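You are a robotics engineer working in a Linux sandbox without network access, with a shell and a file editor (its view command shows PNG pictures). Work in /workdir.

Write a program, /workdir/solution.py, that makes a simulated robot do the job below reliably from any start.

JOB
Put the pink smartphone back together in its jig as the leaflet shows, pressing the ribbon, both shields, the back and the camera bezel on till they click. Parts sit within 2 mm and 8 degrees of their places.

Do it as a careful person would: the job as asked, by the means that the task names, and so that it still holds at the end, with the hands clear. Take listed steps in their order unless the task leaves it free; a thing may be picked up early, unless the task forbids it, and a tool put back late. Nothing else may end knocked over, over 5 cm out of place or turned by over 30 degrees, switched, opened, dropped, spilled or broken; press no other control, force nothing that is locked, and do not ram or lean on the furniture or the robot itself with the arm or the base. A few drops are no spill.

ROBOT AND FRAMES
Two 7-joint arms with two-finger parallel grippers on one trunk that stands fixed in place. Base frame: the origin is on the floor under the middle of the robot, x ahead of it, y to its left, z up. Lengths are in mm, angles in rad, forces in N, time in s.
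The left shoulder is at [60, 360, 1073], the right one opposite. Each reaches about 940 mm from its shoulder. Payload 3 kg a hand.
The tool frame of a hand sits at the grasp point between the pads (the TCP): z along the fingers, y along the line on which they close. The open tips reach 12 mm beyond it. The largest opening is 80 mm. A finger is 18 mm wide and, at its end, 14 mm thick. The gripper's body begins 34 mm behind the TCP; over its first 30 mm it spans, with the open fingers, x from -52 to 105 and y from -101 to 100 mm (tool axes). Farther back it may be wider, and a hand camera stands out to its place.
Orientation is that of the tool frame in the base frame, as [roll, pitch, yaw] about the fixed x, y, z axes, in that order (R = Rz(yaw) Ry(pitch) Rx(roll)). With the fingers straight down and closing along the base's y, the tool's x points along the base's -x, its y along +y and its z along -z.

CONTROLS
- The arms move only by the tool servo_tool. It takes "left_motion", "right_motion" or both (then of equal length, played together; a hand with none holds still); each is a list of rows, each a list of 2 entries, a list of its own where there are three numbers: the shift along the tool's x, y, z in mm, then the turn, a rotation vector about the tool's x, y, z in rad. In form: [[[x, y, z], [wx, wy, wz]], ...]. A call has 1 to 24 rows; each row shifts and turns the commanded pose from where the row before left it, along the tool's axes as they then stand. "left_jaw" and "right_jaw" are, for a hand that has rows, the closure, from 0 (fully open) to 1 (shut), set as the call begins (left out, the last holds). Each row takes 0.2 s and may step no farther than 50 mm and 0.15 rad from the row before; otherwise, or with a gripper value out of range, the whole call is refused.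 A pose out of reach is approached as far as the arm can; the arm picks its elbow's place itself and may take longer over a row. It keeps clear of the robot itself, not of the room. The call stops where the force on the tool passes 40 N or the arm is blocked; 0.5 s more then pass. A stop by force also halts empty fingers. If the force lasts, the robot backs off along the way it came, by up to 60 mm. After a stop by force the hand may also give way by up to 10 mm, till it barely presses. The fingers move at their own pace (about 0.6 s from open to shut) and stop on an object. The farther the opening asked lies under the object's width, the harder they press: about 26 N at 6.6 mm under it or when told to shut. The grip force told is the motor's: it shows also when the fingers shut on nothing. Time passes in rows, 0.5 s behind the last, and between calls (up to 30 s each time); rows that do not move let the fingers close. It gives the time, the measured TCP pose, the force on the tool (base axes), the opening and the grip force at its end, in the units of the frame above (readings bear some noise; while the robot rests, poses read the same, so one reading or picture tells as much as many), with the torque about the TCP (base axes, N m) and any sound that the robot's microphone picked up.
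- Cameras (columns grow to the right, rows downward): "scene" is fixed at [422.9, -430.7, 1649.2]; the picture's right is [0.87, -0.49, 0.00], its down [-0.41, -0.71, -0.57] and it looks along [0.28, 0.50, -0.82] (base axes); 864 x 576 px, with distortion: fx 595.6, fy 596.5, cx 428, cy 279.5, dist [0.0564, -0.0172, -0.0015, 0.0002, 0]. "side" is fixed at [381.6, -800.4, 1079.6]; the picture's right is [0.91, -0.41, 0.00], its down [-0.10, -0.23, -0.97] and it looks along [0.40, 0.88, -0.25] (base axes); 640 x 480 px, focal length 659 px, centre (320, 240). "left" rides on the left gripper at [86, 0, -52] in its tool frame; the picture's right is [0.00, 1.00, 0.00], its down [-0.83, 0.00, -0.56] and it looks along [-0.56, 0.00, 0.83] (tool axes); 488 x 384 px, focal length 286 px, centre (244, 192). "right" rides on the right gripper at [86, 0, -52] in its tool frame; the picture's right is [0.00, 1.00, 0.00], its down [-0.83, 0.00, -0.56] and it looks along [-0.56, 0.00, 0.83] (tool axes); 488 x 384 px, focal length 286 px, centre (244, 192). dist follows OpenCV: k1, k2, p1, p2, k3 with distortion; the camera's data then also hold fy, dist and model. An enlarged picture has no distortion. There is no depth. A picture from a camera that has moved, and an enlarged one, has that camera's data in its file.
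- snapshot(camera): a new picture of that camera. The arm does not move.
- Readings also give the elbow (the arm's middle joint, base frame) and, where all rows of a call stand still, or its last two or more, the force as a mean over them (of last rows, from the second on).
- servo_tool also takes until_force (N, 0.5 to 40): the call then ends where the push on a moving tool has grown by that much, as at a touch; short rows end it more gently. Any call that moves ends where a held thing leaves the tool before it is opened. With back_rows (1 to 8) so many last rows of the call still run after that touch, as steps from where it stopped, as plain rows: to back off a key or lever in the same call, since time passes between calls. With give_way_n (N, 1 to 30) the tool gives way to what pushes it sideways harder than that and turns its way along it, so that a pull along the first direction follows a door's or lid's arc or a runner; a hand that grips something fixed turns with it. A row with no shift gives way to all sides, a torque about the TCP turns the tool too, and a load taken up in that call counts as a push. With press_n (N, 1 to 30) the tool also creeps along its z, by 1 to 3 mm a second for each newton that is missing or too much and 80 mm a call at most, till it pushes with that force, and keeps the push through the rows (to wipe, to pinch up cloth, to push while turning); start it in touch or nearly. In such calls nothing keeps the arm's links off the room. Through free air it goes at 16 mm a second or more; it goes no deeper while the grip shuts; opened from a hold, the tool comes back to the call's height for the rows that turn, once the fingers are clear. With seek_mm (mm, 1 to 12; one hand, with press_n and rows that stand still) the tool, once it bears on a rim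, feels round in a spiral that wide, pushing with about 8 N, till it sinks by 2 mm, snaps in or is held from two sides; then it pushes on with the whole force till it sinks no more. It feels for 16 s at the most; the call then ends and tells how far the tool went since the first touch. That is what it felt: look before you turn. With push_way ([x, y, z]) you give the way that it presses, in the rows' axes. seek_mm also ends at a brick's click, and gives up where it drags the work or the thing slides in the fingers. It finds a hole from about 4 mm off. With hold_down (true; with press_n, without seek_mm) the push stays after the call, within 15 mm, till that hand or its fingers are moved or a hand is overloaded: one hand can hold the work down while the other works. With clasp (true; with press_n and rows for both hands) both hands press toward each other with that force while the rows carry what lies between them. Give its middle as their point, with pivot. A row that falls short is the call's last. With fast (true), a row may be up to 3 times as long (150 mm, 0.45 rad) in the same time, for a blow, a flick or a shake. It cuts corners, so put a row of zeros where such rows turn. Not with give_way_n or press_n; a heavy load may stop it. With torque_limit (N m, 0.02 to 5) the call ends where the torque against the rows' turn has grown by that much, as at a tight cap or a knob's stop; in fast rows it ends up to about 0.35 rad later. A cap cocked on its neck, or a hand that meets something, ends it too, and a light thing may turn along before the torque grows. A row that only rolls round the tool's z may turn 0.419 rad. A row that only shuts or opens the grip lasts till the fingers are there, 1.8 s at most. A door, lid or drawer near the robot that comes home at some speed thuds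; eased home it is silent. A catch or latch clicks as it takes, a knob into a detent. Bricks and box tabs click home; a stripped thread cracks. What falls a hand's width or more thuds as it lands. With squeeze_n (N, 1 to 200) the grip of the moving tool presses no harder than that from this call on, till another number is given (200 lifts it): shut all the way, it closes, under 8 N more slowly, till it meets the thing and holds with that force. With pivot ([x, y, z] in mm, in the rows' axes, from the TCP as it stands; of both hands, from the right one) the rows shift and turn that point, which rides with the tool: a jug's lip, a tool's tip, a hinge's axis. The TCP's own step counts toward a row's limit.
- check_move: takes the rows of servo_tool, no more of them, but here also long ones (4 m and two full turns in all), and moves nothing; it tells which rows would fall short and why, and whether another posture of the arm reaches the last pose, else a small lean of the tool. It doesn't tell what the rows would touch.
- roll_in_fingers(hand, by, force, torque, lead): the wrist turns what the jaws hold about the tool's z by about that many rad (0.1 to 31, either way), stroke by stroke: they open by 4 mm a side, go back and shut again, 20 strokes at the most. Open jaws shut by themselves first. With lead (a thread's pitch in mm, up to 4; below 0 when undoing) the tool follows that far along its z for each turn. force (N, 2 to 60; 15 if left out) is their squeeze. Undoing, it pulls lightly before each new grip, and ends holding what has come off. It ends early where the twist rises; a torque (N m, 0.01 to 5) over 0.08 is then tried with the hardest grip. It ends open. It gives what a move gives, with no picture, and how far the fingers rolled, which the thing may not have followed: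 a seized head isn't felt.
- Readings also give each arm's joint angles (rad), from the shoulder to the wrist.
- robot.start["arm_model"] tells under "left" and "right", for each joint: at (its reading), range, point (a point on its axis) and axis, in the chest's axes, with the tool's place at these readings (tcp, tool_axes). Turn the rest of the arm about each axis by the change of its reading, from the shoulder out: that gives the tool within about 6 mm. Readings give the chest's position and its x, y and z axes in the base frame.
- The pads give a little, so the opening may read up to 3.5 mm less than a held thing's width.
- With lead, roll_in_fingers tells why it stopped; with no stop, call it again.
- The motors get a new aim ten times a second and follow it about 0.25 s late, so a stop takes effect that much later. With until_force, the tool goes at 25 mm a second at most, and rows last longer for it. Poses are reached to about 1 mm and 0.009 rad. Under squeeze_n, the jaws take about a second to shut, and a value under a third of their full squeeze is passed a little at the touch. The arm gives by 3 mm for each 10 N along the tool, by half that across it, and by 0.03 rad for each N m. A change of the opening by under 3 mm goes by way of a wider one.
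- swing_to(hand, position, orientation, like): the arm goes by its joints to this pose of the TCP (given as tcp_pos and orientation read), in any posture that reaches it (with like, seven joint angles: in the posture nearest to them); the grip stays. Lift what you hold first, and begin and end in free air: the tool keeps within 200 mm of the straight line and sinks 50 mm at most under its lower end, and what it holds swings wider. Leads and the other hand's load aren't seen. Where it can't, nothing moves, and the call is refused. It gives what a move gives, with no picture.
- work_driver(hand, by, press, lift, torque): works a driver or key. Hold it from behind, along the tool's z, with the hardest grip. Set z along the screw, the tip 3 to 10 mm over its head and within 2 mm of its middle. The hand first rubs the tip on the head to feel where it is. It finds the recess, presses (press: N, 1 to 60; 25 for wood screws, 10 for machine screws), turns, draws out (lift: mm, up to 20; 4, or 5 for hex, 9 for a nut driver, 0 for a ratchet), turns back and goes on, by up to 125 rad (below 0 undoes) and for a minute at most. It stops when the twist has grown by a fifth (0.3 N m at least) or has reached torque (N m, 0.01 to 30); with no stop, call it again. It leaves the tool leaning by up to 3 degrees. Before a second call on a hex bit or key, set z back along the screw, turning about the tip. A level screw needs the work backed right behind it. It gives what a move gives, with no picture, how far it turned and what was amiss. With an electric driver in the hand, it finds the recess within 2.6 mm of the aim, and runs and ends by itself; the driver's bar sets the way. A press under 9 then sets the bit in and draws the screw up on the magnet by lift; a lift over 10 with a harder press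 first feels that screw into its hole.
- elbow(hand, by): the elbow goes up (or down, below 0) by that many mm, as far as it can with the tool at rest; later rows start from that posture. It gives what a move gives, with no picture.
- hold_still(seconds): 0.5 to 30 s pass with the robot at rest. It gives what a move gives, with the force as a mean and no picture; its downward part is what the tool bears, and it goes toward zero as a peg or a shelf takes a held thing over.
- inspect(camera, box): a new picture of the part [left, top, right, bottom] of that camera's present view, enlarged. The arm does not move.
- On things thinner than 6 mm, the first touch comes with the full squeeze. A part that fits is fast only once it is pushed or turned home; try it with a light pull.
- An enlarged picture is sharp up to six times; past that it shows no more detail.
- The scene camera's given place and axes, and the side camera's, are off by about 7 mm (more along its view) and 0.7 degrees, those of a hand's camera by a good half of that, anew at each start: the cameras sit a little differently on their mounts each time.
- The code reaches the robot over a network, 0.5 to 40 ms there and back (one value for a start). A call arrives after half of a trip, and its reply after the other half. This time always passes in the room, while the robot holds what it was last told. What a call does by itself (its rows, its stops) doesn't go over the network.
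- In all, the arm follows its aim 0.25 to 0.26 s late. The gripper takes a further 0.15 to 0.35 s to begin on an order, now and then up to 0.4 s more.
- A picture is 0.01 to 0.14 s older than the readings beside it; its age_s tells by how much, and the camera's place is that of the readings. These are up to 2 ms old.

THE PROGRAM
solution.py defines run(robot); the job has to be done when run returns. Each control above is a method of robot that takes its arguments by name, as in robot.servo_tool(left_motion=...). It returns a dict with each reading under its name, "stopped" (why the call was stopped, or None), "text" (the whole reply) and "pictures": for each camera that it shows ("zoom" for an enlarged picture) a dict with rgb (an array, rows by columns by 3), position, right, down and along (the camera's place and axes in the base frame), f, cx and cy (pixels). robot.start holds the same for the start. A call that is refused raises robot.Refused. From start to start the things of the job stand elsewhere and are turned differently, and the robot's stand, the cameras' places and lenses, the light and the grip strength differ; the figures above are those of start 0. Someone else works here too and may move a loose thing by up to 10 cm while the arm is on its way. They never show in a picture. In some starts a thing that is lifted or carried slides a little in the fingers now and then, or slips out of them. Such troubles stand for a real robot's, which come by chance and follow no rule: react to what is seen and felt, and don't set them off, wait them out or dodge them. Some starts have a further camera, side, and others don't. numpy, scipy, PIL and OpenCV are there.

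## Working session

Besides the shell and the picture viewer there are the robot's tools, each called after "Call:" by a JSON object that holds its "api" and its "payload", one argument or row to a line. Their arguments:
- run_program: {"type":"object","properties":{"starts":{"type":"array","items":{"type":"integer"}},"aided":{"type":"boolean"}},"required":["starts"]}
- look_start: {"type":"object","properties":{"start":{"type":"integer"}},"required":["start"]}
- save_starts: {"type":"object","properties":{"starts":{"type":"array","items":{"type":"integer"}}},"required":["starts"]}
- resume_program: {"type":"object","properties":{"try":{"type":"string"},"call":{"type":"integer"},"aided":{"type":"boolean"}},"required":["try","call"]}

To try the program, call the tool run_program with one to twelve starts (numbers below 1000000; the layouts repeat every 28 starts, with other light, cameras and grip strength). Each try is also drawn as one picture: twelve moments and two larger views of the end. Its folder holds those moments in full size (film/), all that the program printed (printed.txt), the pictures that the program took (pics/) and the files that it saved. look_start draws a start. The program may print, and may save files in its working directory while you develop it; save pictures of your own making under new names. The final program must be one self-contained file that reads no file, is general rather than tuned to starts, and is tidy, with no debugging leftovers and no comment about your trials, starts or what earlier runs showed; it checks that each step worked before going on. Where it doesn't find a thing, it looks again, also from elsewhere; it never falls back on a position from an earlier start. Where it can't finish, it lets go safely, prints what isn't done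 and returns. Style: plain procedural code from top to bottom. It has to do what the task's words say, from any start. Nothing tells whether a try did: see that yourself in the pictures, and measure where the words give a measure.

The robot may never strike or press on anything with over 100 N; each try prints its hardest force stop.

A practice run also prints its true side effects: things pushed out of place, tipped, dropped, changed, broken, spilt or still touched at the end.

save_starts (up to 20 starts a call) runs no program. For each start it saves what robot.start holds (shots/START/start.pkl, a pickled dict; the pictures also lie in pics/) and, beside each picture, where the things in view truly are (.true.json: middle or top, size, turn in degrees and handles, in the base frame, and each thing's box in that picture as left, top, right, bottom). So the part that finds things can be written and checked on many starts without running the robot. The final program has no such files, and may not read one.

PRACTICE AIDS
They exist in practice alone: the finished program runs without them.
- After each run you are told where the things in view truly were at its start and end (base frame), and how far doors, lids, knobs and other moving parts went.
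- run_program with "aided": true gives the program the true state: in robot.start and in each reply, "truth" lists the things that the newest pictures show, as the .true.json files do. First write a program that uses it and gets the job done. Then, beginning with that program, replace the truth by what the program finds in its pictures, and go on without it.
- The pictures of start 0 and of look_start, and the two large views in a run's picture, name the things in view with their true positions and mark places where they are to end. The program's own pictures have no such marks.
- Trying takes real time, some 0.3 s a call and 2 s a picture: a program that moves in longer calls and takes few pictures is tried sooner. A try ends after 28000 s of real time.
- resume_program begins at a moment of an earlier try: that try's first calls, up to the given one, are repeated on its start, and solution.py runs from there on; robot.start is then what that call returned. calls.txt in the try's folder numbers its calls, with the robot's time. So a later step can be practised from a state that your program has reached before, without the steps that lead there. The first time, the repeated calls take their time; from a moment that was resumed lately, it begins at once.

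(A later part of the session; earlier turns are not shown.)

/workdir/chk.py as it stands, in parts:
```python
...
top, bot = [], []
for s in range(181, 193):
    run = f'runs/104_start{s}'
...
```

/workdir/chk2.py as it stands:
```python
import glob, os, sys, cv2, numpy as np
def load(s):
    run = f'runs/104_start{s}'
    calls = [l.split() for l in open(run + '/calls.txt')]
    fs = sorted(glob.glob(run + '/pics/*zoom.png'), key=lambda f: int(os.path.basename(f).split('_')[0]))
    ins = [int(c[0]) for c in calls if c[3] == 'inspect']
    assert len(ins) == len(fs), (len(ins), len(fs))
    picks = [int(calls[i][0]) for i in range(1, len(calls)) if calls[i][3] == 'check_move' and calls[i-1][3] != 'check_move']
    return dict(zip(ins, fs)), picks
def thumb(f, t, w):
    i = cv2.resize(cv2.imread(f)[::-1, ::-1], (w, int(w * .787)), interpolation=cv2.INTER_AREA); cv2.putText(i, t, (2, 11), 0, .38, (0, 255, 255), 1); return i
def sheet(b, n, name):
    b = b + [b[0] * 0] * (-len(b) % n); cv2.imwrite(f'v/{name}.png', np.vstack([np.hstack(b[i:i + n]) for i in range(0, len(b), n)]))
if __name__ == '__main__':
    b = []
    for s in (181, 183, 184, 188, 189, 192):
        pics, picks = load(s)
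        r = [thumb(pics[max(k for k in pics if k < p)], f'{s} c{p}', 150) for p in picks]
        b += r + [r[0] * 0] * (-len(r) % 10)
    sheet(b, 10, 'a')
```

Call:
{"api": "run_program", "payload": {
  "starts": [193,194,195,196,197,198,199,200,201,202,203,204]
}}

```text
start 193: the program ran to its end; ended at 881 s after 604 calls; force stops 0; side effects: none; picture: runs/108_start193/film.png
truly, at the start (base frame, mm): blue logic board middle [775.0, 361.0, 754.0], turned -61.0 degrees; green socket board middle [806.0, 305.0, 754.0], turned -61.0 degrees; loudspeaker module middle [833.0, 258.0, 755.0], turned -61.0 degrees; large silver camera middle [718.0, 336.0, 756.0], turned -61.0 degrees; gold wide camera middle [746.0, 285.0, 756.0], turned -61.0 degrees; red earpiece middle [669.0, 308.0, 755.0], turned -61.0 degrees; coin motor middle [698.0, 258.0, 755.0], turned -61.0 degrees; silver flat battery middle [787.0, -213.0, 755.0], turned -62.0 degrees; orange ribbon strip middle [810.0, -287.0, 753.0], turned -62.0 degrees; steel upper shield middle [704.0, -256.0, 755.0], turned -62.0 degrees; black lower shield middle [697.0, -333.0, 755.0], turned -62.0 degrees; pink back shell middle [819.0, -377.0, 756.0], turned -62.0 degrees; camera bezel middle [726.0, 207.0, 754.0], turned -61.0 degrees; white sorting board middle [746.0, 285.0, 746.0], turned -61.0 degrees; teal sorting board middle [772.0, -309.0, 748.0], turned -62.0 degrees
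truly, at the end (base frame, mm): blue logic board middle [853.0, -29.0, 758.0], turned -90.0 degrees; green socket board middle [759.0, -20.0, 758.0], turned -90.0 degrees; loudspeaker module middle [760.0, -42.0, 759.0], turned -90.0 degrees; large silver camera middle [872.0, -1.0, 760.0], turned -90.0 degrees; gold wide camera middle [857.0, -1.0, 760.0], turned -90.0 degrees; red earpiece middle [875.0, -23.0, 759.0], turned -90.0 degrees; coin motor middle [759.0, 1.0, 759.0], turned -90.0 degrees; silver flat battery middle [803.0, -22.0, 759.0], turned -90.0 degrees; orange ribbon strip middle [803.0, -22.0, 761.0], turned -90.0 degrees; steel upper shield middle [859.0, -29.0, 761.0], turned -90.0 degrees; black lower shield middle [760.0, -22.0, 761.0], turned -90.0 degrees; pink back shell middle [815.0, -22.0, 761.0], turned -90.0 degrees; camera bezel middle [865.0, 0.0, 764.0], turned -90.0 degrees; white sorting board middle [746.0, 285.0, 746.0], turned -61.0 degrees; teal sorting board middle [772.0, -309.0, 748.0], turned -62.0 degrees
The phone is together.

start 194: the program ran to its end; ended at 970 s after 707 calls; force stops 0; side effects: none; picture: runs/108_start194/film.png
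truly, at the start (base frame, mm): blue logic board middle [749.0, 259.0, 754.0], turned -76.0 degrees; green socket board middle [764.0, 197.0, 754.0], turned -76.0 degrees; loudspeaker module middle [777.0, 144.0, 755.0], turned -76.0 degrees; large silver camera middle [687.0, 250.0, 756.0], turned -76.0 degrees; gold wide camera middle [701.0, 194.0, 756.0], turned -76.0 degrees; red earpiece middle [633.0, 237.0, 755.0], turned -76.0 degrees; coin motor middle [647.0, 180.0, 755.0], turned -76.0 degrees; silver flat battery middle [842.0, -263.0, 755.0], turned -97.0 degrees; orange ribbon strip middle [818.0, -337.0, 753.0], turned -97.0 degrees; steel upper shield middle [748.0, -252.0, 755.0], turned -97.0 degrees; black lower shield middle [699.0, -310.0, 755.0], turned -97.0 degrees; pink back shell middle [775.0, -416.0, 756.0], turned -97.0 degrees; camera bezel middle [660.0, 124.0, 754.0], turned -76.0 degrees; white sorting board middle [701.0, 194.0, 746.0], turned -76.0 degrees; teal sorting board middle [775.0, -334.0, 748.0], turned -97.0 degrees; pink phone chassis middle [765.0, -70.0, 757.0], turned -90.0 degrees
truly, at the end (base frame, mm): blue logic board middle [800.0, -81.0, 758.0], turned -90.0 degrees; green socket board middle [707.0, -72.0, 758.0], turned -90.0 degrees; loudspeaker module middle [708.0, -94.0, 759.0], turned -90.0 degrees; large silver camera middle [820.0, -53.0, 760.0], turned -90.0 degrees; gold wide camera middle [805.0, -53.0, 760.0], turned -90.0 degrees; red earpiece middle [823.0, -74.0, 759.0], turned -90.0 degrees; coin motor middle [707.0, -51.0, 759.0], turned -92.0 degrees; silver flat battery middle [751.0, -74.0, 759.0], turned -90.0 degrees; orange ribbon strip middle [751.0, -74.0, 761.0], turned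 -90.0 degrees; steel upper shield middle [807.0, -81.0, 761.0], turned -90.0 degrees; black lower shield middle [707.0, -74.0, 761.0], turned -90.0 degrees; pink back shell middle [763.0, -74.0, 761.0], turned -90.0 degrees; camera bezel middle [813.0, -52.0, 764.0], turned -90.0 degrees; white sorting board middle [701.0, 194.0, 746.0], turned -76.0 degrees; teal sorting board middle [775.0, -334.0, 748.0], turned -97.0 degrees
The phone is together.

start 195: the program ran to its end; ended at 914 s after 635 calls; force stops 0; side effects: none; picture: runs/108_start195/film.png
truly, at the start (base frame, mm): blue logic board middle [770.0, 483.0, 754.0], turned -51.0 degrees; green socket board middle [811.0, 433.0, 754.0], turned -51.0 degrees; loudspeaker module middle [845.0, 391.0, 755.0], turned -51.0 degrees; large silver camera middle [718.0, 448.0, 756.0], turned -51.0 degrees; gold wide camera middle [755.0, 403.0, 756.0], turned -51.0 degrees; small black camera middle [792.0, 358.0, 755.0], turned -51.0 degrees; red earpiece middle [675.0, 413.0, 755.0], turned -51.0 degrees; coin motor middle [712.0, 368.0, 755.0], turned -51.0 degrees; silver flat battery middle [774.0, -57.0, 755.0], turned -86.0 degrees; orange ribbon strip middle [765.0, -134.0, 753.0], turned -86.0 degrees; steel upper shield middle [680.0, -64.0, 755.0], turned -86.0 degrees; black lower shield middle [642.0, -130.0, 755.0], turned -86.0 degrees; pink back shell middle [736.0, -220.0, 756.0], turned -86.0 degrees; camera bezel middle [748.0, 323.0, 754.0], turned -51.0 degrees; teal sorting board middle [721.0, -139.0, 748.0], turned -86.0 degrees; pink phone chassis middle [765.0, 80.0, 757.0], turned -90.0 degrees
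truly, at the end (base frame, mm): blue logic board middle [805.0, 75.0, 758.0], turned -90.0 degrees; green socket board middle [712.0, 85.0, 758.0], turned -90.0 degrees; loudspeaker module middle [713.0, 63.0, 759.0], turned -90.0 degrees; large silver camera middle [825.0, 104.0, 760.0], turned -90.0 degrees; silver flat battery middle [756.0, 83.0, 759.0], turned -90.0 degrees; orange ribbon strip middle [756.0, 83.0, 761.0], turned -91.0 degrees; steel upper shield middle [812.0, 75.0, 761.0], turned -91.0 degrees; black lower shield middle [712.0, 84.0, 761.0], turned -90.0 degrees; pink back shell middle [768.0, 83.0, 761.0], turned -90.0 degrees; camera bezel middle [818.0, 104.0, 764.0], turned -91.0 degrees; white sorting board middle [755.0, 403.0, 746.0], turned -51.0 degrees; teal sorting board middle [721.0, -139.0, 748.0], turned -86.0 degrees
The phone is together.

start 196: the program ran to its end; ended at 821 s after 569 calls; force stops 0; side effects: none; picture: runs/108_start196/film.png
truly, at the start (base frame, mm): blue logic board middle [818.0, 368.0, 754.0], turned -111.0 degrees; green socket board middle [795.0, 308.0, 754.0], turned -111.0 degrees; loudspeaker module middle [775.0, 258.0, 755.0], turned -111.0 degrees; large silver camera middle [762.0, 396.0, 756.0], turned -111.0 degrees; gold wide camera middle [741.0, 342.0, 756.0], turned -111.0 degrees; small black camera middle [720.0, 288.0, 755.0], turned -111.0 degrees; red earpiece middle [710.0, 417.0, 755.0], turned -111.0 degrees; coin motor middle [689.0, 363.0, 755.0], turned -111.0 degrees; silver flat battery middle [837.0, -162.0, 755.0], turned -64.0 degrees; orange ribbon strip middle [858.0, -237.0, 753.0], turned -64.0 degrees; steel upper shield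 middle [753.0, -204.0, 755.0], turned -64.0 degrees; black lower shield middle [743.0, -280.0, 755.0], turned -64.0 degrees; pink back shell middle [864.0, -327.0, 756.0], turned -64.0 degrees; camera bezel middle [668.0, 309.0, 754.0], turned -111.0 degrees; white sorting board middle [741.0, 342.0, 746.0], turned -111.0 degrees; pink phone chassis middle [815.0, 80.0, 757.0], turned -90.0 degrees
truly, at the end (base frame, mm): blue logic board middle [851.0, 71.0, 758.0], turned -90.0 degrees; green socket board middle [759.0, 82.0, 758.0], turned -91.0 degrees; loudspeaker module middle [759.0, 60.0, 759.0], turned -90.0 degrees; large silver camera middle [871.0, 100.0, 760.0], turned -90.0 degrees; gold wide camera middle [856.0, 100.0, 760.0], turned -90.0 degrees; small black camera middle [874.0, 59.0, 759.0], turned -90.0 degrees; red earpiece middle [875.0, 78.0, 759.0], turned -90.0 degrees; coin motor middle [759.0, 102.0, 759.0], turned -93.0 degrees; silver flat battery middle [802.0, 79.0, 759.0], turned -90.0 degrees; orange ribbon strip middle [802.0, 79.0, 761.0], turned -91.0 degrees; steel upper shield middle [858.0, 71.0, 761.0], turned -90.0 degrees; black lower shield middle [759.0, 80.0, 761.0], turned -91.0 degrees; pink back shell middle [814.0, 79.0, 761.0], turned -90.0 degrees; camera bezel middle [864.0, 100.0, 764.0], turned -91.0 degrees; white sorting board middle [741.0, 342.0, 746.0], turned -111.0 degrees; teal sorting board middle [819.0, -258.0, 748.0], turned -64.0 degrees
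The phone is together.

start 197: the program ran to its end; ended at 851 s after 590 calls; force stops 0; side effects: none; picture: runs/108_start197/film.png
truly, at the start (base frame, mm): blue logic board middle [756.0, 283.0, 754.0], turned -90.0 degrees; green socket board middle [755.0, 219.0, 754.0], turned -90.0 degrees; loudspeaker module middle [755.0, 165.0, 755.0], turned -90.0 degrees; large silver camera middle [694.0, 289.0, 756.0], turned -90.0 degrees; gold wide camera middle [694.0, 231.0, 756.0], turned -90.0 degrees; small black camera middle [693.0, 173.0, 755.0], turned -90.0 degrees; red earpiece middle [638.0, 290.0, 755.0], turned -90.0 degrees; coin motor middle [638.0, 231.0, 755.0], turned -90.0 degrees; silver flat battery middle [811.0, -158.0, 755.0], turned -91.0 degrees; orange ribbon strip middle [795.0, -234.0, 753.0], turned -91.0 degrees; steel upper shield middle [717.0, -156.0, 755.0], turned -91.0 degrees; black lower shield middle [674.0, -219.0, 755.0], turned -91.0 degrees; pink back shell middle [760.0, -317.0, 756.0], turned -91.0 degrees; camera bezel middle [637.0, 174.0, 754.0], turned -90.0 degrees; white sorting board middle [694.0, 231.0, 746.0], turned -90.0 degrees; teal sorting board middle [751.0, -235.0, 748.0], turned -91.0 degrees
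truly, at the end (base frame, mm): blue logic board middle [802.0, -28.0, 758.0], turned -90.0 degrees; green socket board middle [709.0, -19.0, 758.0], turned -90.0 degrees; loudspeaker module middle [709.0, -40.0, 759.0], turned -90.0 degrees; large silver camera middle [821.0, 0.0, 760.0], turned -90.0 degrees; gold wide camera middle [806.0, 0.0, 760.0], turned -90.0 degrees; small black camera middle [824.0, -40.0, 759.0], turned -90.0 degrees; red earpiece middle [825.0, -21.0, 759.0], turned -90.0 degrees; coin motor middle [709.0, 2.0, 759.0], turned -94.0 degrees; silver flat battery middle [752.0, -20.0, 759.0], turned -90.0 degrees; orange ribbon strip middle [752.0, -20.0, 761.0], turned -90.0 degrees; steel upper shield middle [808.0, -29.0, 761.0], turned -90.0 degrees; black lower shield middle [709.0, -20.0, 761.0], turned -90.0 degrees; pink back shell middle [765.0, -20.0, 761.0], turned -90.0 degrees; camera bezel middle [815.0, 0.0, 764.0], turned -91.0 degrees; white sorting board middle [694.0, 231.0, 746.0], turned -90.0 degrees; teal sorting board middle [751.0, -235.0, 748.0], turned -91.0 degrees
The phone is together.

start 198: the program ran to its end; ended at 867 s after 624 calls; force stops 0; side effects: none; picture: runs/108_start198/film.png
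truly, at the start (base frame, mm): blue logic board middle [828.0, 347.0, 754.0], turned -125.0 degrees; green socket board middle [792.0, 295.0, 754.0], turned -125.0 degrees; loudspeaker module middle [761.0, 250.0, 755.0], turned -125.0 degrees; large silver camera middle [781.0, 387.0, 756.0], turned -125.0 degrees; gold wide camera middle [748.0, 340.0, 756.0], turned -125.0 degrees; small black camera middle [715.0, 292.0, 755.0], turned -125.0 degrees; red earpiece middle [735.0, 419.0, 755.0], turned -125.0 degrees; coin motor middle [702.0, 372.0, 755.0], turned -125.0 degrees; silver flat battery middle [853.0, -203.0, 755.0], turned -105.0 degrees; orange ribbon strip middle [820.0, -273.0, 753.0], turned -105.0 degrees; steel upper shield middle [762.0, -179.0, 755.0], turned -105.0 degrees; black lower shield middle [705.0, -230.0, 755.0], turned -105.0 degrees; pink back shell middle [765.0, -346.0, 756.0], turned -105.0 degrees; camera bezel middle [669.0, 324.0, 754.0], turned -125.0 degrees; white sorting board middle [748.0, 340.0, 746.0], turned -125.0 degrees; teal sorting board middle [777.0, -264.0, 748.0], turned -105.0 degrees
truly, at the end (base frame, mm): blue logic board middle [804.0, 75.0, 758.0], turned -90.0 degrees; green socket board middle [711.0, 85.0, 758.0], turned -90.0 degrees; loudspeaker module middle [711.0, 63.0, 759.0], turned -90.0 degrees; large silver camera middle [823.0, 104.0, 760.0], turned -90.0 degrees; gold wide camera middle [808.0, 104.0, 760.0], turned -90.0 degrees; small black camera middle [826.0, 63.0, 759.0], turned -90.0 degrees; red earpiece middle [827.0, 82.0, 759.0], turned -90.0 degrees; coin motor middle [711.0, 106.0, 759.0], turned -91.0 degrees; silver flat battery middle [754.0, 83.0, 759.0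], turned -90.0 degrees; orange ribbon strip middle [754.0, 83.0, 761.0], turned -90.0 degrees; steel upper shield middle [810.0, 75.0, 761.0], turned -91.0 degrees; black lower shield middle [711.0, 84.0, 761.0], turned -90.0 degrees; pink back shell middle [767.0, 83.0, 761.0], turned -90.0 degrees; camera bezel middle [817.0, 104.0, 764.0], turned -91.0 degrees; white sorting board middle [748.0, 340.0, 746.0], turned -125.0 degrees; teal sorting board middle [777.0, -264.0, 748.0], turned -105.0 degrees
The phone is together.

start 199: the program ran to its end; ended at 818 s after 582 calls; force stops 0; side effects: none; picture: runs/108_start199/film.png
truly, at the start (base frame, mm): blue logic board middle [851.0, 279.0, 754.0], turned -116.0 degrees; green socket board middle [822.0, 222.0, 754.0], turned -116.0 degrees; loudspeaker module middle [799.0, 173.0, 755.0], turned -116.0 degrees; large silver camera middle [798.0, 312.0, 756.0], turned -116.0 degrees; gold wide camera middle [772.0, 260.0, 756.0], turned -116.0 degrees; small black camera middle [746.0, 208.0, 755.0], turned -116.0 degrees; red earpiece middle [748.0, 337.0, 755.0], turned -116.0 degrees; coin motor middle [722.0, 285.0, 755.0], turned -116.0 degrees; silver flat battery middle [821.0, -233.0, 755.0], turned -109.0 degrees; orange ribbon strip middle [783.0, -300.0, 753.0], turned -109.0 degrees; steel upper shield middle [732.0, -202.0, 755.0], turned -109.0 degrees; black lower shield middle [672.0, -250.0, 755.0], turned -109.0 degrees; pink back shell middle [724.0, -369.0, 756.0], turned -109.0 degrees; camera bezel middle [696.0, 233.0, 754.0], turned -116.0 degrees; white sorting board middle [772.0, 260.0, 746.0], turned -116.0 degrees; pink phone chassis middle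 [765.0, 30.0, 757.0], turned -90.0 degrees
truly, at the end (base frame, mm): blue logic board middle [802.0, 23.0, 758.0], turned -90.0 degrees; green socket board middle [710.0, 34.0, 758.0], turned -90.0 degrees; loudspeaker module middle [710.0, 11.0, 759.0], turned -90.0 degrees; large silver camera middle [822.0, 52.0, 760.0], turned -90.0 degrees; gold wide camera middle [807.0, 52.0, 760.0], turned -90.0 degrees; small black camera middle [825.0, 12.0, 759.0], turned -90.0 degrees; red earpiece middle [826.0, 30.0, 759.0], turned -90.0 degrees; coin motor middle [709.0, 54.0, 759.0], turned -94.0 degrees; silver flat battery middle [753.0, 31.0, 759.0], turned -90.0 degrees; orange ribbon strip middle [753.0, 31.0, 761.0], turned -90.0 degrees; steel upper shield middle [809.0, 23.0, 761.0], turned -90.0 degrees; black lower shield middle [710.0, 31.0, 761.0], turned -90.0 degrees; pink back shell middle [765.0, 31.0, 761.0], turned -90.0 degrees; camera bezel middle [815.0, 52.0, 764.0], turned -87.0 degrees; teal sorting board middle [741.0, -288.0, 748.0], turned -109.0 degrees; white sorting board middle [772.0, 260.0, 746.0], turned -116.0 degrees
The phone is together.

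start 200: the program ran to its end; ended at 789 s after 539 calls; force stops 0; side effects: none; picture: runs/108_start200/film.png
truly, at the start (base frame, mm): blue logic board middle [814.0, 425.0, 754.0], turned -101.0 degrees; green socket board middle [802.0, 362.0, 754.0], turned -101.0 degrees; loudspeaker module middle [792.0, 309.0, 755.0], turned -101.0 degrees; large silver camera middle [755.0, 443.0, 756.0], turned -101.0 degrees; gold wide camera middle [744.0, 386.0, 756.0], turned -101.0 degrees; red earpiece middle [700.0, 453.0, 755.0], turned -101.0 degrees; silver flat battery middle [788.0, -113.0, 755.0], turned -87.0 degrees; orange ribbon strip middle [779.0, -190.0, 753.0], turned -87.0 degrees; steel upper shield middle [695.0, -118.0, 755.0], turned -87.0 degrees; black lower shield middle [656.0, -185.0, 755.0], turned -87.0 degrees; pink back shell middle [750.0, -276.0, 756.0], turned -87.0 degrees; camera bezel middle [678.0, 339.0, 754.0], turned -101.0 degrees; teal sorting board middle [735.0, -194.0, 748.0], turned -87.0 degrees; pink phone chassis middle [765.0, 80.0, 757.0], turned -90.0 degrees; aluminium phone jig middle [765.0, 80.0, 749.0], turned -90.0 degrees; white sorting board middle [744.0, 386.0, 746.0], turned -101.0 degrees
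truly, at the end (base frame, mm): blue logic board middle [800.0, 74.0, 758.0], turned -90.0 degrees; green socket board middle [707.0, 84.0, 758.0], turned -90.0 degrees; loudspeaker module middle [708.0, 62.0, 759.0], turned -90.0 degrees; large silver camera middle [820.0, 103.0, 760.0], turned -90.0 degrees; gold wide camera middle [805.0, 103.0, 760.0], turned -90.0 degrees; red earpiece middle [824.0, 81.0, 759.0], turned -90.0 degrees; silver flat battery middle [751.0, 82.0, 759.0], turned -90.0 degrees; orange ribbon strip middle [751.0, 82.0, 761.0], turned -89.0 degrees; steel upper shield middle [807.0, 74.0, 761.0], turned -90.0 degrees; black lower shield middle [708.0, 82.0, 761.0], turned -90.0 degrees; pink back shell middle [763.0, 82.0, 761.0], turned -90.0 degrees; camera bezel middle [813.0, 103.0, 764.0], turned -90.0 degrees; white sorting board middle [744.0, 386.0, 746.0], turned -101.0 degrees; teal sorting board middle [735.0, -194.0, 748.0], turned -87.0 degrees
The phone is together.

start 201: the program ran to its end; ended at 532 s after 369 calls; force stops 0; side effects: pr selfie on the floor; picture: runs/108_start201/film.png
truly, at the start (base frame, mm): blue logic board middle [777.0, 418.0, 754.0], turned -91.0 degrees; green socket board middle [776.0, 354.0, 754.0], turned -91.0 degrees; loudspeaker module middle [775.0, 300.0, 755.0], turned -91.0 degrees; large silver camera middle [715.0, 425.0, 756.0], turned -91.0 degrees; gold wide camera middle [714.0, 367.0, 756.0], turned -91.0 degrees; small black camera middle [713.0, 309.0, 755.0], turned -91.0 degrees; red earpiece middle [659.0, 426.0, 755.0], turned -91.0 degrees; coin motor middle [658.0, 368.0, 755.0], turned -91.0 degrees; silver flat battery middle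 [817.0, -98.0, 755.0], turned -98.0 degrees; orange ribbon strip middle [793.0, -171.0, 753.0], turned -98.0 degrees; steel upper shield middle [724.0, -85.0, 755.0], turned -98.0 degrees; black lower shield middle [673.0, -142.0, 755.0], turned -98.0 degrees; pink back shell middle [747.0, -250.0, 756.0], turned -98.0 degrees; camera bezel middle [657.0, 310.0, 754.0], turned -91.0 degrees; teal sorting board middle [749.0, -167.0, 748.0], turned -98.0 degrees; white sorting board middle [714.0, 367.0, 746.0], turned -91.0 degrees
truly, at the end (base frame, mm): blue logic board middle [853.0, 72.0, 758.0], turned -90.0 degrees; green socket board middle [776.0, 354.0, 754.0], turned -91.0 degrees; loudspeaker module middle [775.0, 300.0, 755.0], turned -91.0 degrees; large silver camera middle [873.0, 101.0, 760.0], turned -90.0 degrees; gold wide camera middle [857.0, 101.0, 760.0], turned -90.0 degrees; red earpiece middle [876.0, 79.0, 759.0], turned -90.0 degrees; coin motor middle [658.0, 368.0, 755.0], turned -91.0 degrees; silver flat battery middle [817.0, -98.0, 755.0], turned -98.0 degrees; orange ribbon strip middle [793.0, -171.0, 753.0], turned -98.0 degrees; steel upper shield middle [724.0, -85.0, 755.0], turned -98.0 degrees; black lower shield middle [673.0, -142.0, 755.0], turned -98.0 degrees; pink back shell middle [747.0, -250.0, 756.0], turned -98.0 degrees; camera bezel middle [657.0, 310.0, 754.0], turned -91.0 degrees; white sorting board middle [714.0, 367.0, 746.0], turned -91.0 degrees; teal sorting board middle [749.0, -167.0, 748.0], turned -98.0 degrees
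Not done: the black camera is not to be found; the black camera is not fitted; the socket board is not fitted; the loudspeaker is not fitted; the coin motor is not fitted; the battery is not fitted; the ribbon is not fitted; the lower shield is not fitted; the upper shield is not fitted; the back is not fitted; the bezel is not fitted

start 202: the program ran to its end; ended at 825 s after 561 calls; force stops 0; side effects: none; picture: runs/108_start202/film.png
truly, at the start (base frame, mm): blue logic board middle [837.0, 245.0, 754.0], turned -82.0 degrees; green socket board middle [845.0, 182.0, 754.0], turned -82.0 degrees; loudspeaker module middle [853.0, 128.0, 755.0], turned -82.0 degrees; large silver camera middle [775.0, 243.0, 756.0], turned -82.0 degrees; gold wide camera middle [782.0, 186.0, 756.0], turned -82.0 degrees; small black camera middle [790.0, 128.0, 755.0], turned -82.0 degrees; red earpiece middle [719.0, 236.0, 755.0], turned -82.0 degrees; coin motor middle [727.0, 178.0, 755.0], turned -82.0 degrees; silver flat battery middle [817.0, -253.0, 755.0], turned -90.0 degrees; orange ribbon strip middle [803.0, -329.0, 753.0], turned -90.0 degrees; steel upper shield middle [723.0, -253.0, 755.0], turned -90.0 degrees; black lower shield middle [681.0, -317.0, 755.0], turned -90.0 degrees; pink back shell middle [769.0, -413.0, 756.0], turned -90.0 degrees; camera bezel middle [735.0, 121.0, 754.0], turned -82.0 degrees; white sorting board middle [782.0, 186.0, 746.0], turned -82.0 degrees
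truly, at the end (base frame, mm): blue logic board middle [852.0, -27.0, 758.0], turned -90.0 degrees; green socket board middle [759.0, -18.0, 758.0], turned -90.0 degrees; loudspeaker module middle [760.0, -39.0, 759.0], turned -90.0 degrees; large silver camera middle [872.0, 2.0, 760.0], turned -90.0 degrees; gold wide camera middle [857.0, 1.0, 760.0], turned -90.0 degrees; red earpiece middle [875.0, -20.0, 759.0], turned -90.0 degrees; coin motor middle [759.0, 3.0, 759.0], turned -91.0 degrees; silver flat battery middle [803.0, -20.0, 759.0], turned -90.0 degrees; orange ribbon strip middle [803.0, -19.0, 761.0], turned -90.0 degrees; steel upper shield middle [859.0, -27.0, 761.0], turned -90.0 degrees; black lower shield middle [759.0, -19.0, 761.0], turned -90.0 degrees; pink back shell middle [815.0, -19.0, 761.0], turned -90.0 degrees; camera bezel middle [865.0, 2.0, 764.0], turned -90.0 degrees; teal sorting board middle [759.0, -331.0, 748.0], turned -90.0 degrees; white sorting board middle [782.0, 186.0, 746.0], turned -82.0 degrees
The phone is together.

start 203: the program ran to its end; ended at 949 s after 698 calls; force stops 0; side effects: none; picture: runs/108_start203/film.png
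truly, at the start (base frame, mm): blue logic board middle [761.0, 476.0, 754.0], turned -76.0 degrees; green socket board middle [777.0, 414.0, 754.0], turned -76.0 degrees; loudspeaker module middle [791.0, 361.0, 755.0], turned -76.0 degrees; large silver camera middle [700.0, 466.0, 756.0], turned -76.0 degrees; gold wide camera middle [714.0, 410.0, 756.0], turned -76.0 degrees; red earpiece middle [646.0, 452.0, 755.0], turned -76.0 degrees; coin motor middle [660.0, 396.0, 755.0], turned -76.0 degrees; silver flat battery middle [828.0, -169.0, 755.0], turned -120.0 degrees; orange ribbon strip middle [778.0, -228.0, 753.0], turned -120.0 degrees; steel upper shield middle [746.0, -123.0, 755.0], turned -120.0 degrees; black lower shield middle [678.0, -157.0, 755.0], turned -120.0 degrees; pink back shell middle [706.0, -284.0, 756.0], turned -120.0 degrees; camera bezel middle [674.0, 340.0, 754.0], turned -76.0 degrees; teal sorting board middle [739.0, -208.0, 748.0], turned -120.0 degrees; pink phone chassis middle [765.0, 80.0, 757.0], turned -90.0 degrees; white sorting board middle [714.0, 410.0, 746.0], turned -76.0 degrees
truly, at the end (base frame, mm): blue logic board middle [804.0, 74.0, 758.0], turned -90.0 degrees; green socket board middle [711.0, 83.0, 758.0], turned -90.0 degrees; loudspeaker module middle [711.0, 61.0, 759.0], turned -90.0 degrees; large silver camera middle [823.0, 102.0, 760.0], turned -90.0 degrees; gold wide camera middle [808.0, 102.0, 760.0], turned -90.0 degrees; red earpiece middle [827.0, 81.0, 759.0], turned -90.0 degrees; coin motor middle [711.0, 104.0, 759.0], turned -90.0 degrees; silver flat battery middle [754.0, 82.0, 759.0], turned -90.0 degrees; orange ribbon strip middle [754.0, 81.0, 761.0], turned -90.0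 degrees; steel upper shield middle [810.0, 74.0, 761.0], turned -90.0 degrees; black lower shield middle [711.0, 81.0, 761.0], turned -90.0 degrees; pink back shell middle [767.0, 81.0, 761.0], turned -90.0 degrees; camera bezel middle [817.0, 103.0, 764.0], turned -90.0 degrees; white sorting board middle [714.0, 410.0, 746.0], turned -76.0 degrees; teal sorting board middle [739.0, -208.0, 748.0], turned -120.0 degrees
The phone is together.

start 204: the program ran to its end; ended at 951 s after 653 calls; force stops 0; side effects: none; picture: runs/108_start204/film.png
truly, at the start (base frame, mm): blue logic board middle [830.0, 302.0, 754.0], turned -76.0 degrees; green socket board middle [845.0, 240.0, 754.0], turned -76.0 degrees; loudspeaker module middle [858.0, 188.0, 755.0], turned -76.0 degrees; large silver camera middle [768.0, 293.0, 756.0], turned -76.0 degrees; gold wide camera middle [782.0, 237.0, 756.0], turned -76.0 degrees; small black camera middle [796.0, 181.0, 755.0], turned -76.0 degrees; red earpiece middle [714.0, 280.0, 755.0], turned -76.0 degrees; coin motor middle [728.0, 224.0, 755.0], turned -76.0 degrees; silver flat battery middle [854.0, -236.0, 755.0], turned -82.0 degrees; orange ribbon strip middle [850.0, -313.0, 753.0], turned -82.0 degrees; steel upper shield middle [761.0, -249.0, 755.0], turned -82.0 degrees; black lower shield middle [728.0, -318.0, 755.0], turned -82.0 degrees; pink back shell middle [828.0, -401.0, 756.0], turned -82.0 degrees; camera bezel middle [742.0, 167.0, 754.0], turned -76.0 degrees; pink phone chassis middle [765.0, -20.0, 757.0], turned -90.0 degrees; aluminium phone jig middle [765.0, -20.0, 749.0], turned -90.0 degrees
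truly, at the end (base frame, mm): blue logic board middle [802.0, -24.0, 758.0], turned -90.0 degrees; green socket board middle [709.0, -15.0, 758.0], turned -90.0 degrees; loudspeaker module middle [709.0, -36.0, 759.0], turned -90.0 degrees; large silver camera middle [821.0, 5.0, 760.0], turned -90.0 degrees; gold wide camera middle [806.0, 5.0, 760.0], turned -90.0 degrees; red earpiece middle [825.0, -17.0, 759.0], turned -90.0 degrees; silver flat battery middle [752.0, -16.0, 759.0], turned -90.0 degrees; orange ribbon strip middle [752.0, -16.0, 761.0], turned -89.0 degrees; steel upper shield middle [808.0, -23.0, 761.0], turned -90.0 degrees; black lower shield middle [709.0, -16.0, 761.0], turned -89.0 degrees; pink back shell middle [765.0, -16.0, 761.0], turned -89.0 degrees; camera bezel middle [814.0, 6.0, 764.0], turned -90.0 degrees; white sorting board middle [782.0, 237.0, 746.0], turned -76.0 degrees; teal sorting board middle [807.0, -321.0, 748.0], turned -82.0 degrees
The phone is together.
```

```bash
cd /workdir && sed -i 's/104_start/108_start/' chk.py chk2.py && sed -i 's/range(181, 193)/range(193, 205)/' chk.py && python3 - <<'EOF'
from chk2 import *
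pics, picks = load(201); print(picks)
a = picks[4] - 3
ks = [k for k in pics if k >= a][:30]
sheet([thumb(pics[k], f'c{k}', 245) for k in ks], 6, 'a')
calls = [l.split() for l in open('runs/108_start201/calls.txt')]
print(' '.join(f'{c[0]}:{c[1]}:{c[3][:3]}' for c in calls[a:ks[-1]]))
EOF
```

```text
[49, 77, 159, 234, 272]
270:373.2:ser 271:373.2:ins 272:373.5:che 273:375.0:ser 274:375.0:ins 275:377.0:ser 276:377.9:ser 277:381.4:ser 278:383.7:ser 279:385.2:ser 280:386.9:ser 281:388.4:ser 282:388.4:ins 283:393.2:ser 284:393.2:ins 285:393.2:ins 286:393.2:ins 287:393.2:ins 288:397.7:ser 289:397.7:ins 290:401.5:ser 291:401.5:ins 292:404.9:ser 293:404.9:ins 294:407.8:ser 295:407.8:ins 296:410.5:ser 297:410.5:ins 298:416.4:ser 299:416.4:ins 300:416.4:ins 301:416.4:ins 302:416.4:ins 303:420.6:ser 304:420.6:ins 305:424.3:ser 306:424.3:ins 307:427.6:ser 308:427.6:ins 309:430.9:ser 310:430.9:ins 311:433.3:ser 312:433.3:ins 313:438.5:ser 314:438.5:ins 315:438.5:ins 316:438.5:ins 317:438.5:ins 318:442.9:ser 319:442.9:ins 320:446.2:ser 321:446.2:ins 322:449.0:ser 323:449.0:ins 324:451.5:ser 325:451.5:ins
```

View /workdir/v/a.png

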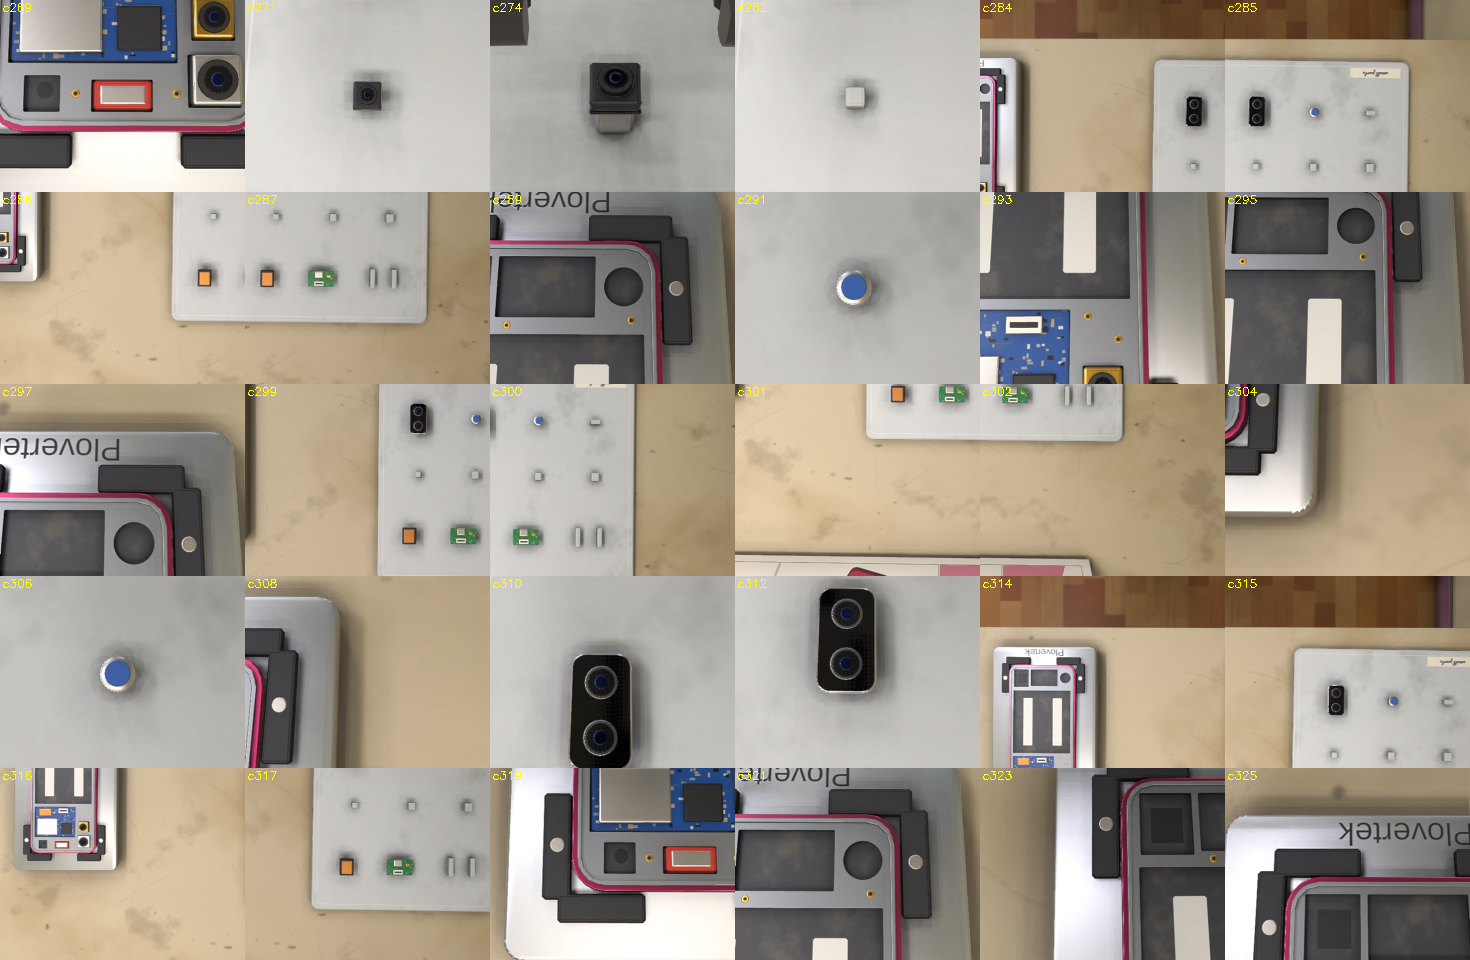

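View /workdir/runs/108_start201/film.png

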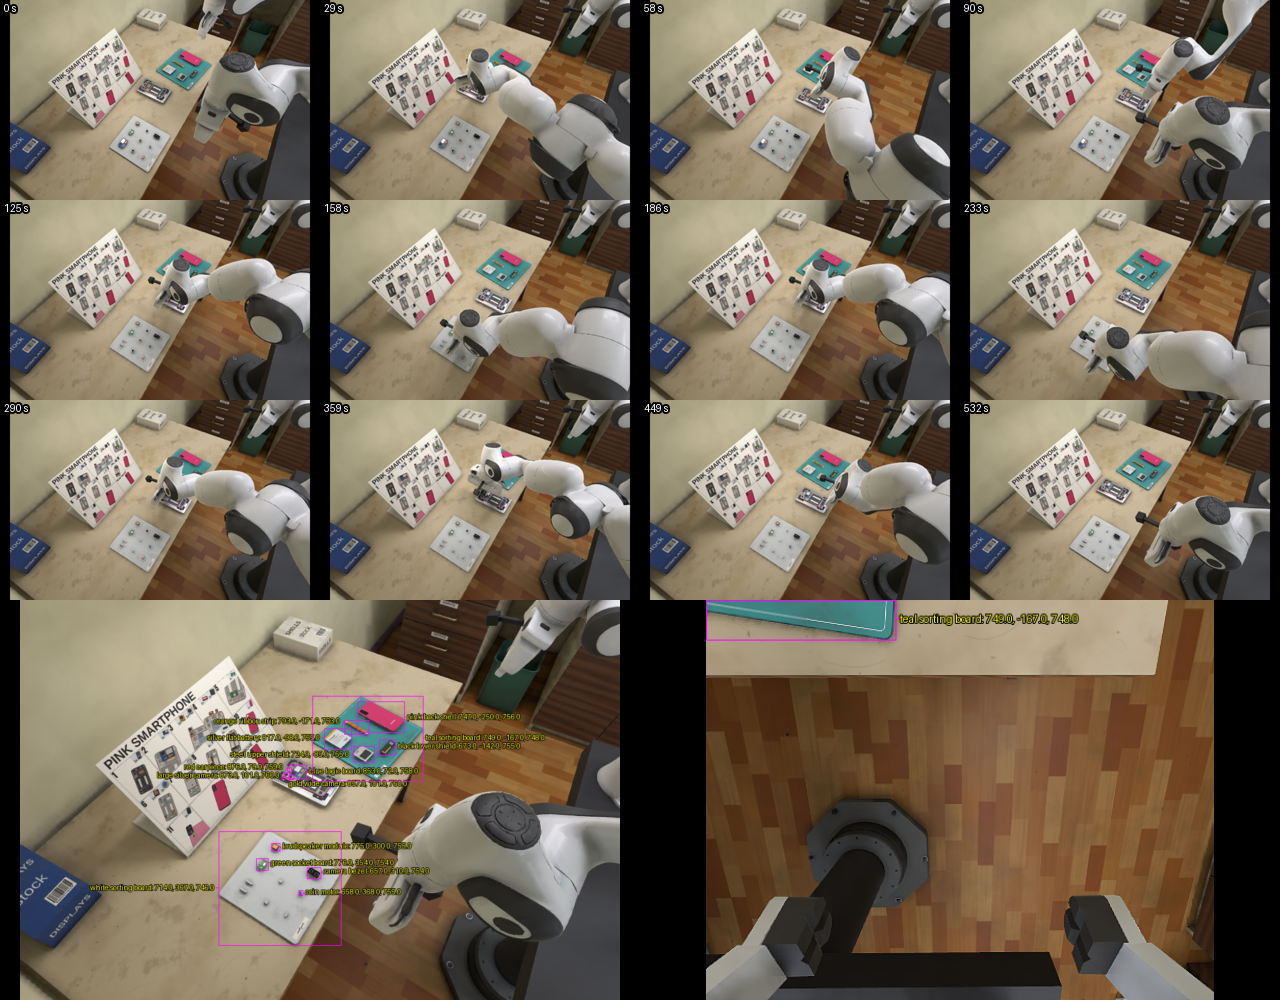

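```bash
cd /workdir && python3 chk.py && cp v/a.png v/c.png && python3 - <<'EOF'
from chk2 import *
b = []
for s in range(193, 205):
    pics, picks = load(s)
    if len(picks) > 14:
        r = [thumb(pics[max(k for k in pics if k < p)], f'{s} c{p}', 150) for p in picks]
        b += r + [r[0] * 0] * (-len(r) % 10)
sheet(b, 10, 'a')
EOF
```

```text
193 14 gaps [33, 32, 30, 28, 42, 56, 35, 69, 26, 47, 26, 49, 35]
194 14 gaps [26, 32, 52, 33, 44, 109, 23, 49, 31, 29, 52, 28, 53]
195 14 gaps [57, 41, 41, 38, 50, 29, 48, 29, 38, 41, 54, 42, 37]
196 14 gaps [29, 27, 54, 26, 42, 29, 51, 43, 31, 39, 28, 37, 36]
197 14 gaps [32, 34, 25, 43, 25, 31, 35, 47, 34, 65, 30, 61, 35]
198 14 gaps [23, 39, 46, 37, 70, 32, 63, 33, 26, 60, 27, 36, 29]
199 14 gaps [27, 27, 49, 38, 25, 30, 33, 45, 62, 38, 45, 28, 36]
200 14 gaps [25, 32, 42, 23, 45, 28, 49, 28, 23, 35, 30, 43, 42]
201 5 gaps [28, 82, 75, 38]
202 14 gaps [38, 34, 28, 49, 35, 45, 28, 30, 26, 30, 34, 50, 33]
203 14 gaps [25, 47, 45, 55, 33, 35, 50, 74, 42, 35, 49, 48, 45]
204 18 gaps [12, 7, 11, 7, 34, 38, 26, 41, 51, 25, 34, 56, 49, 28, 29, 31, 51]
```

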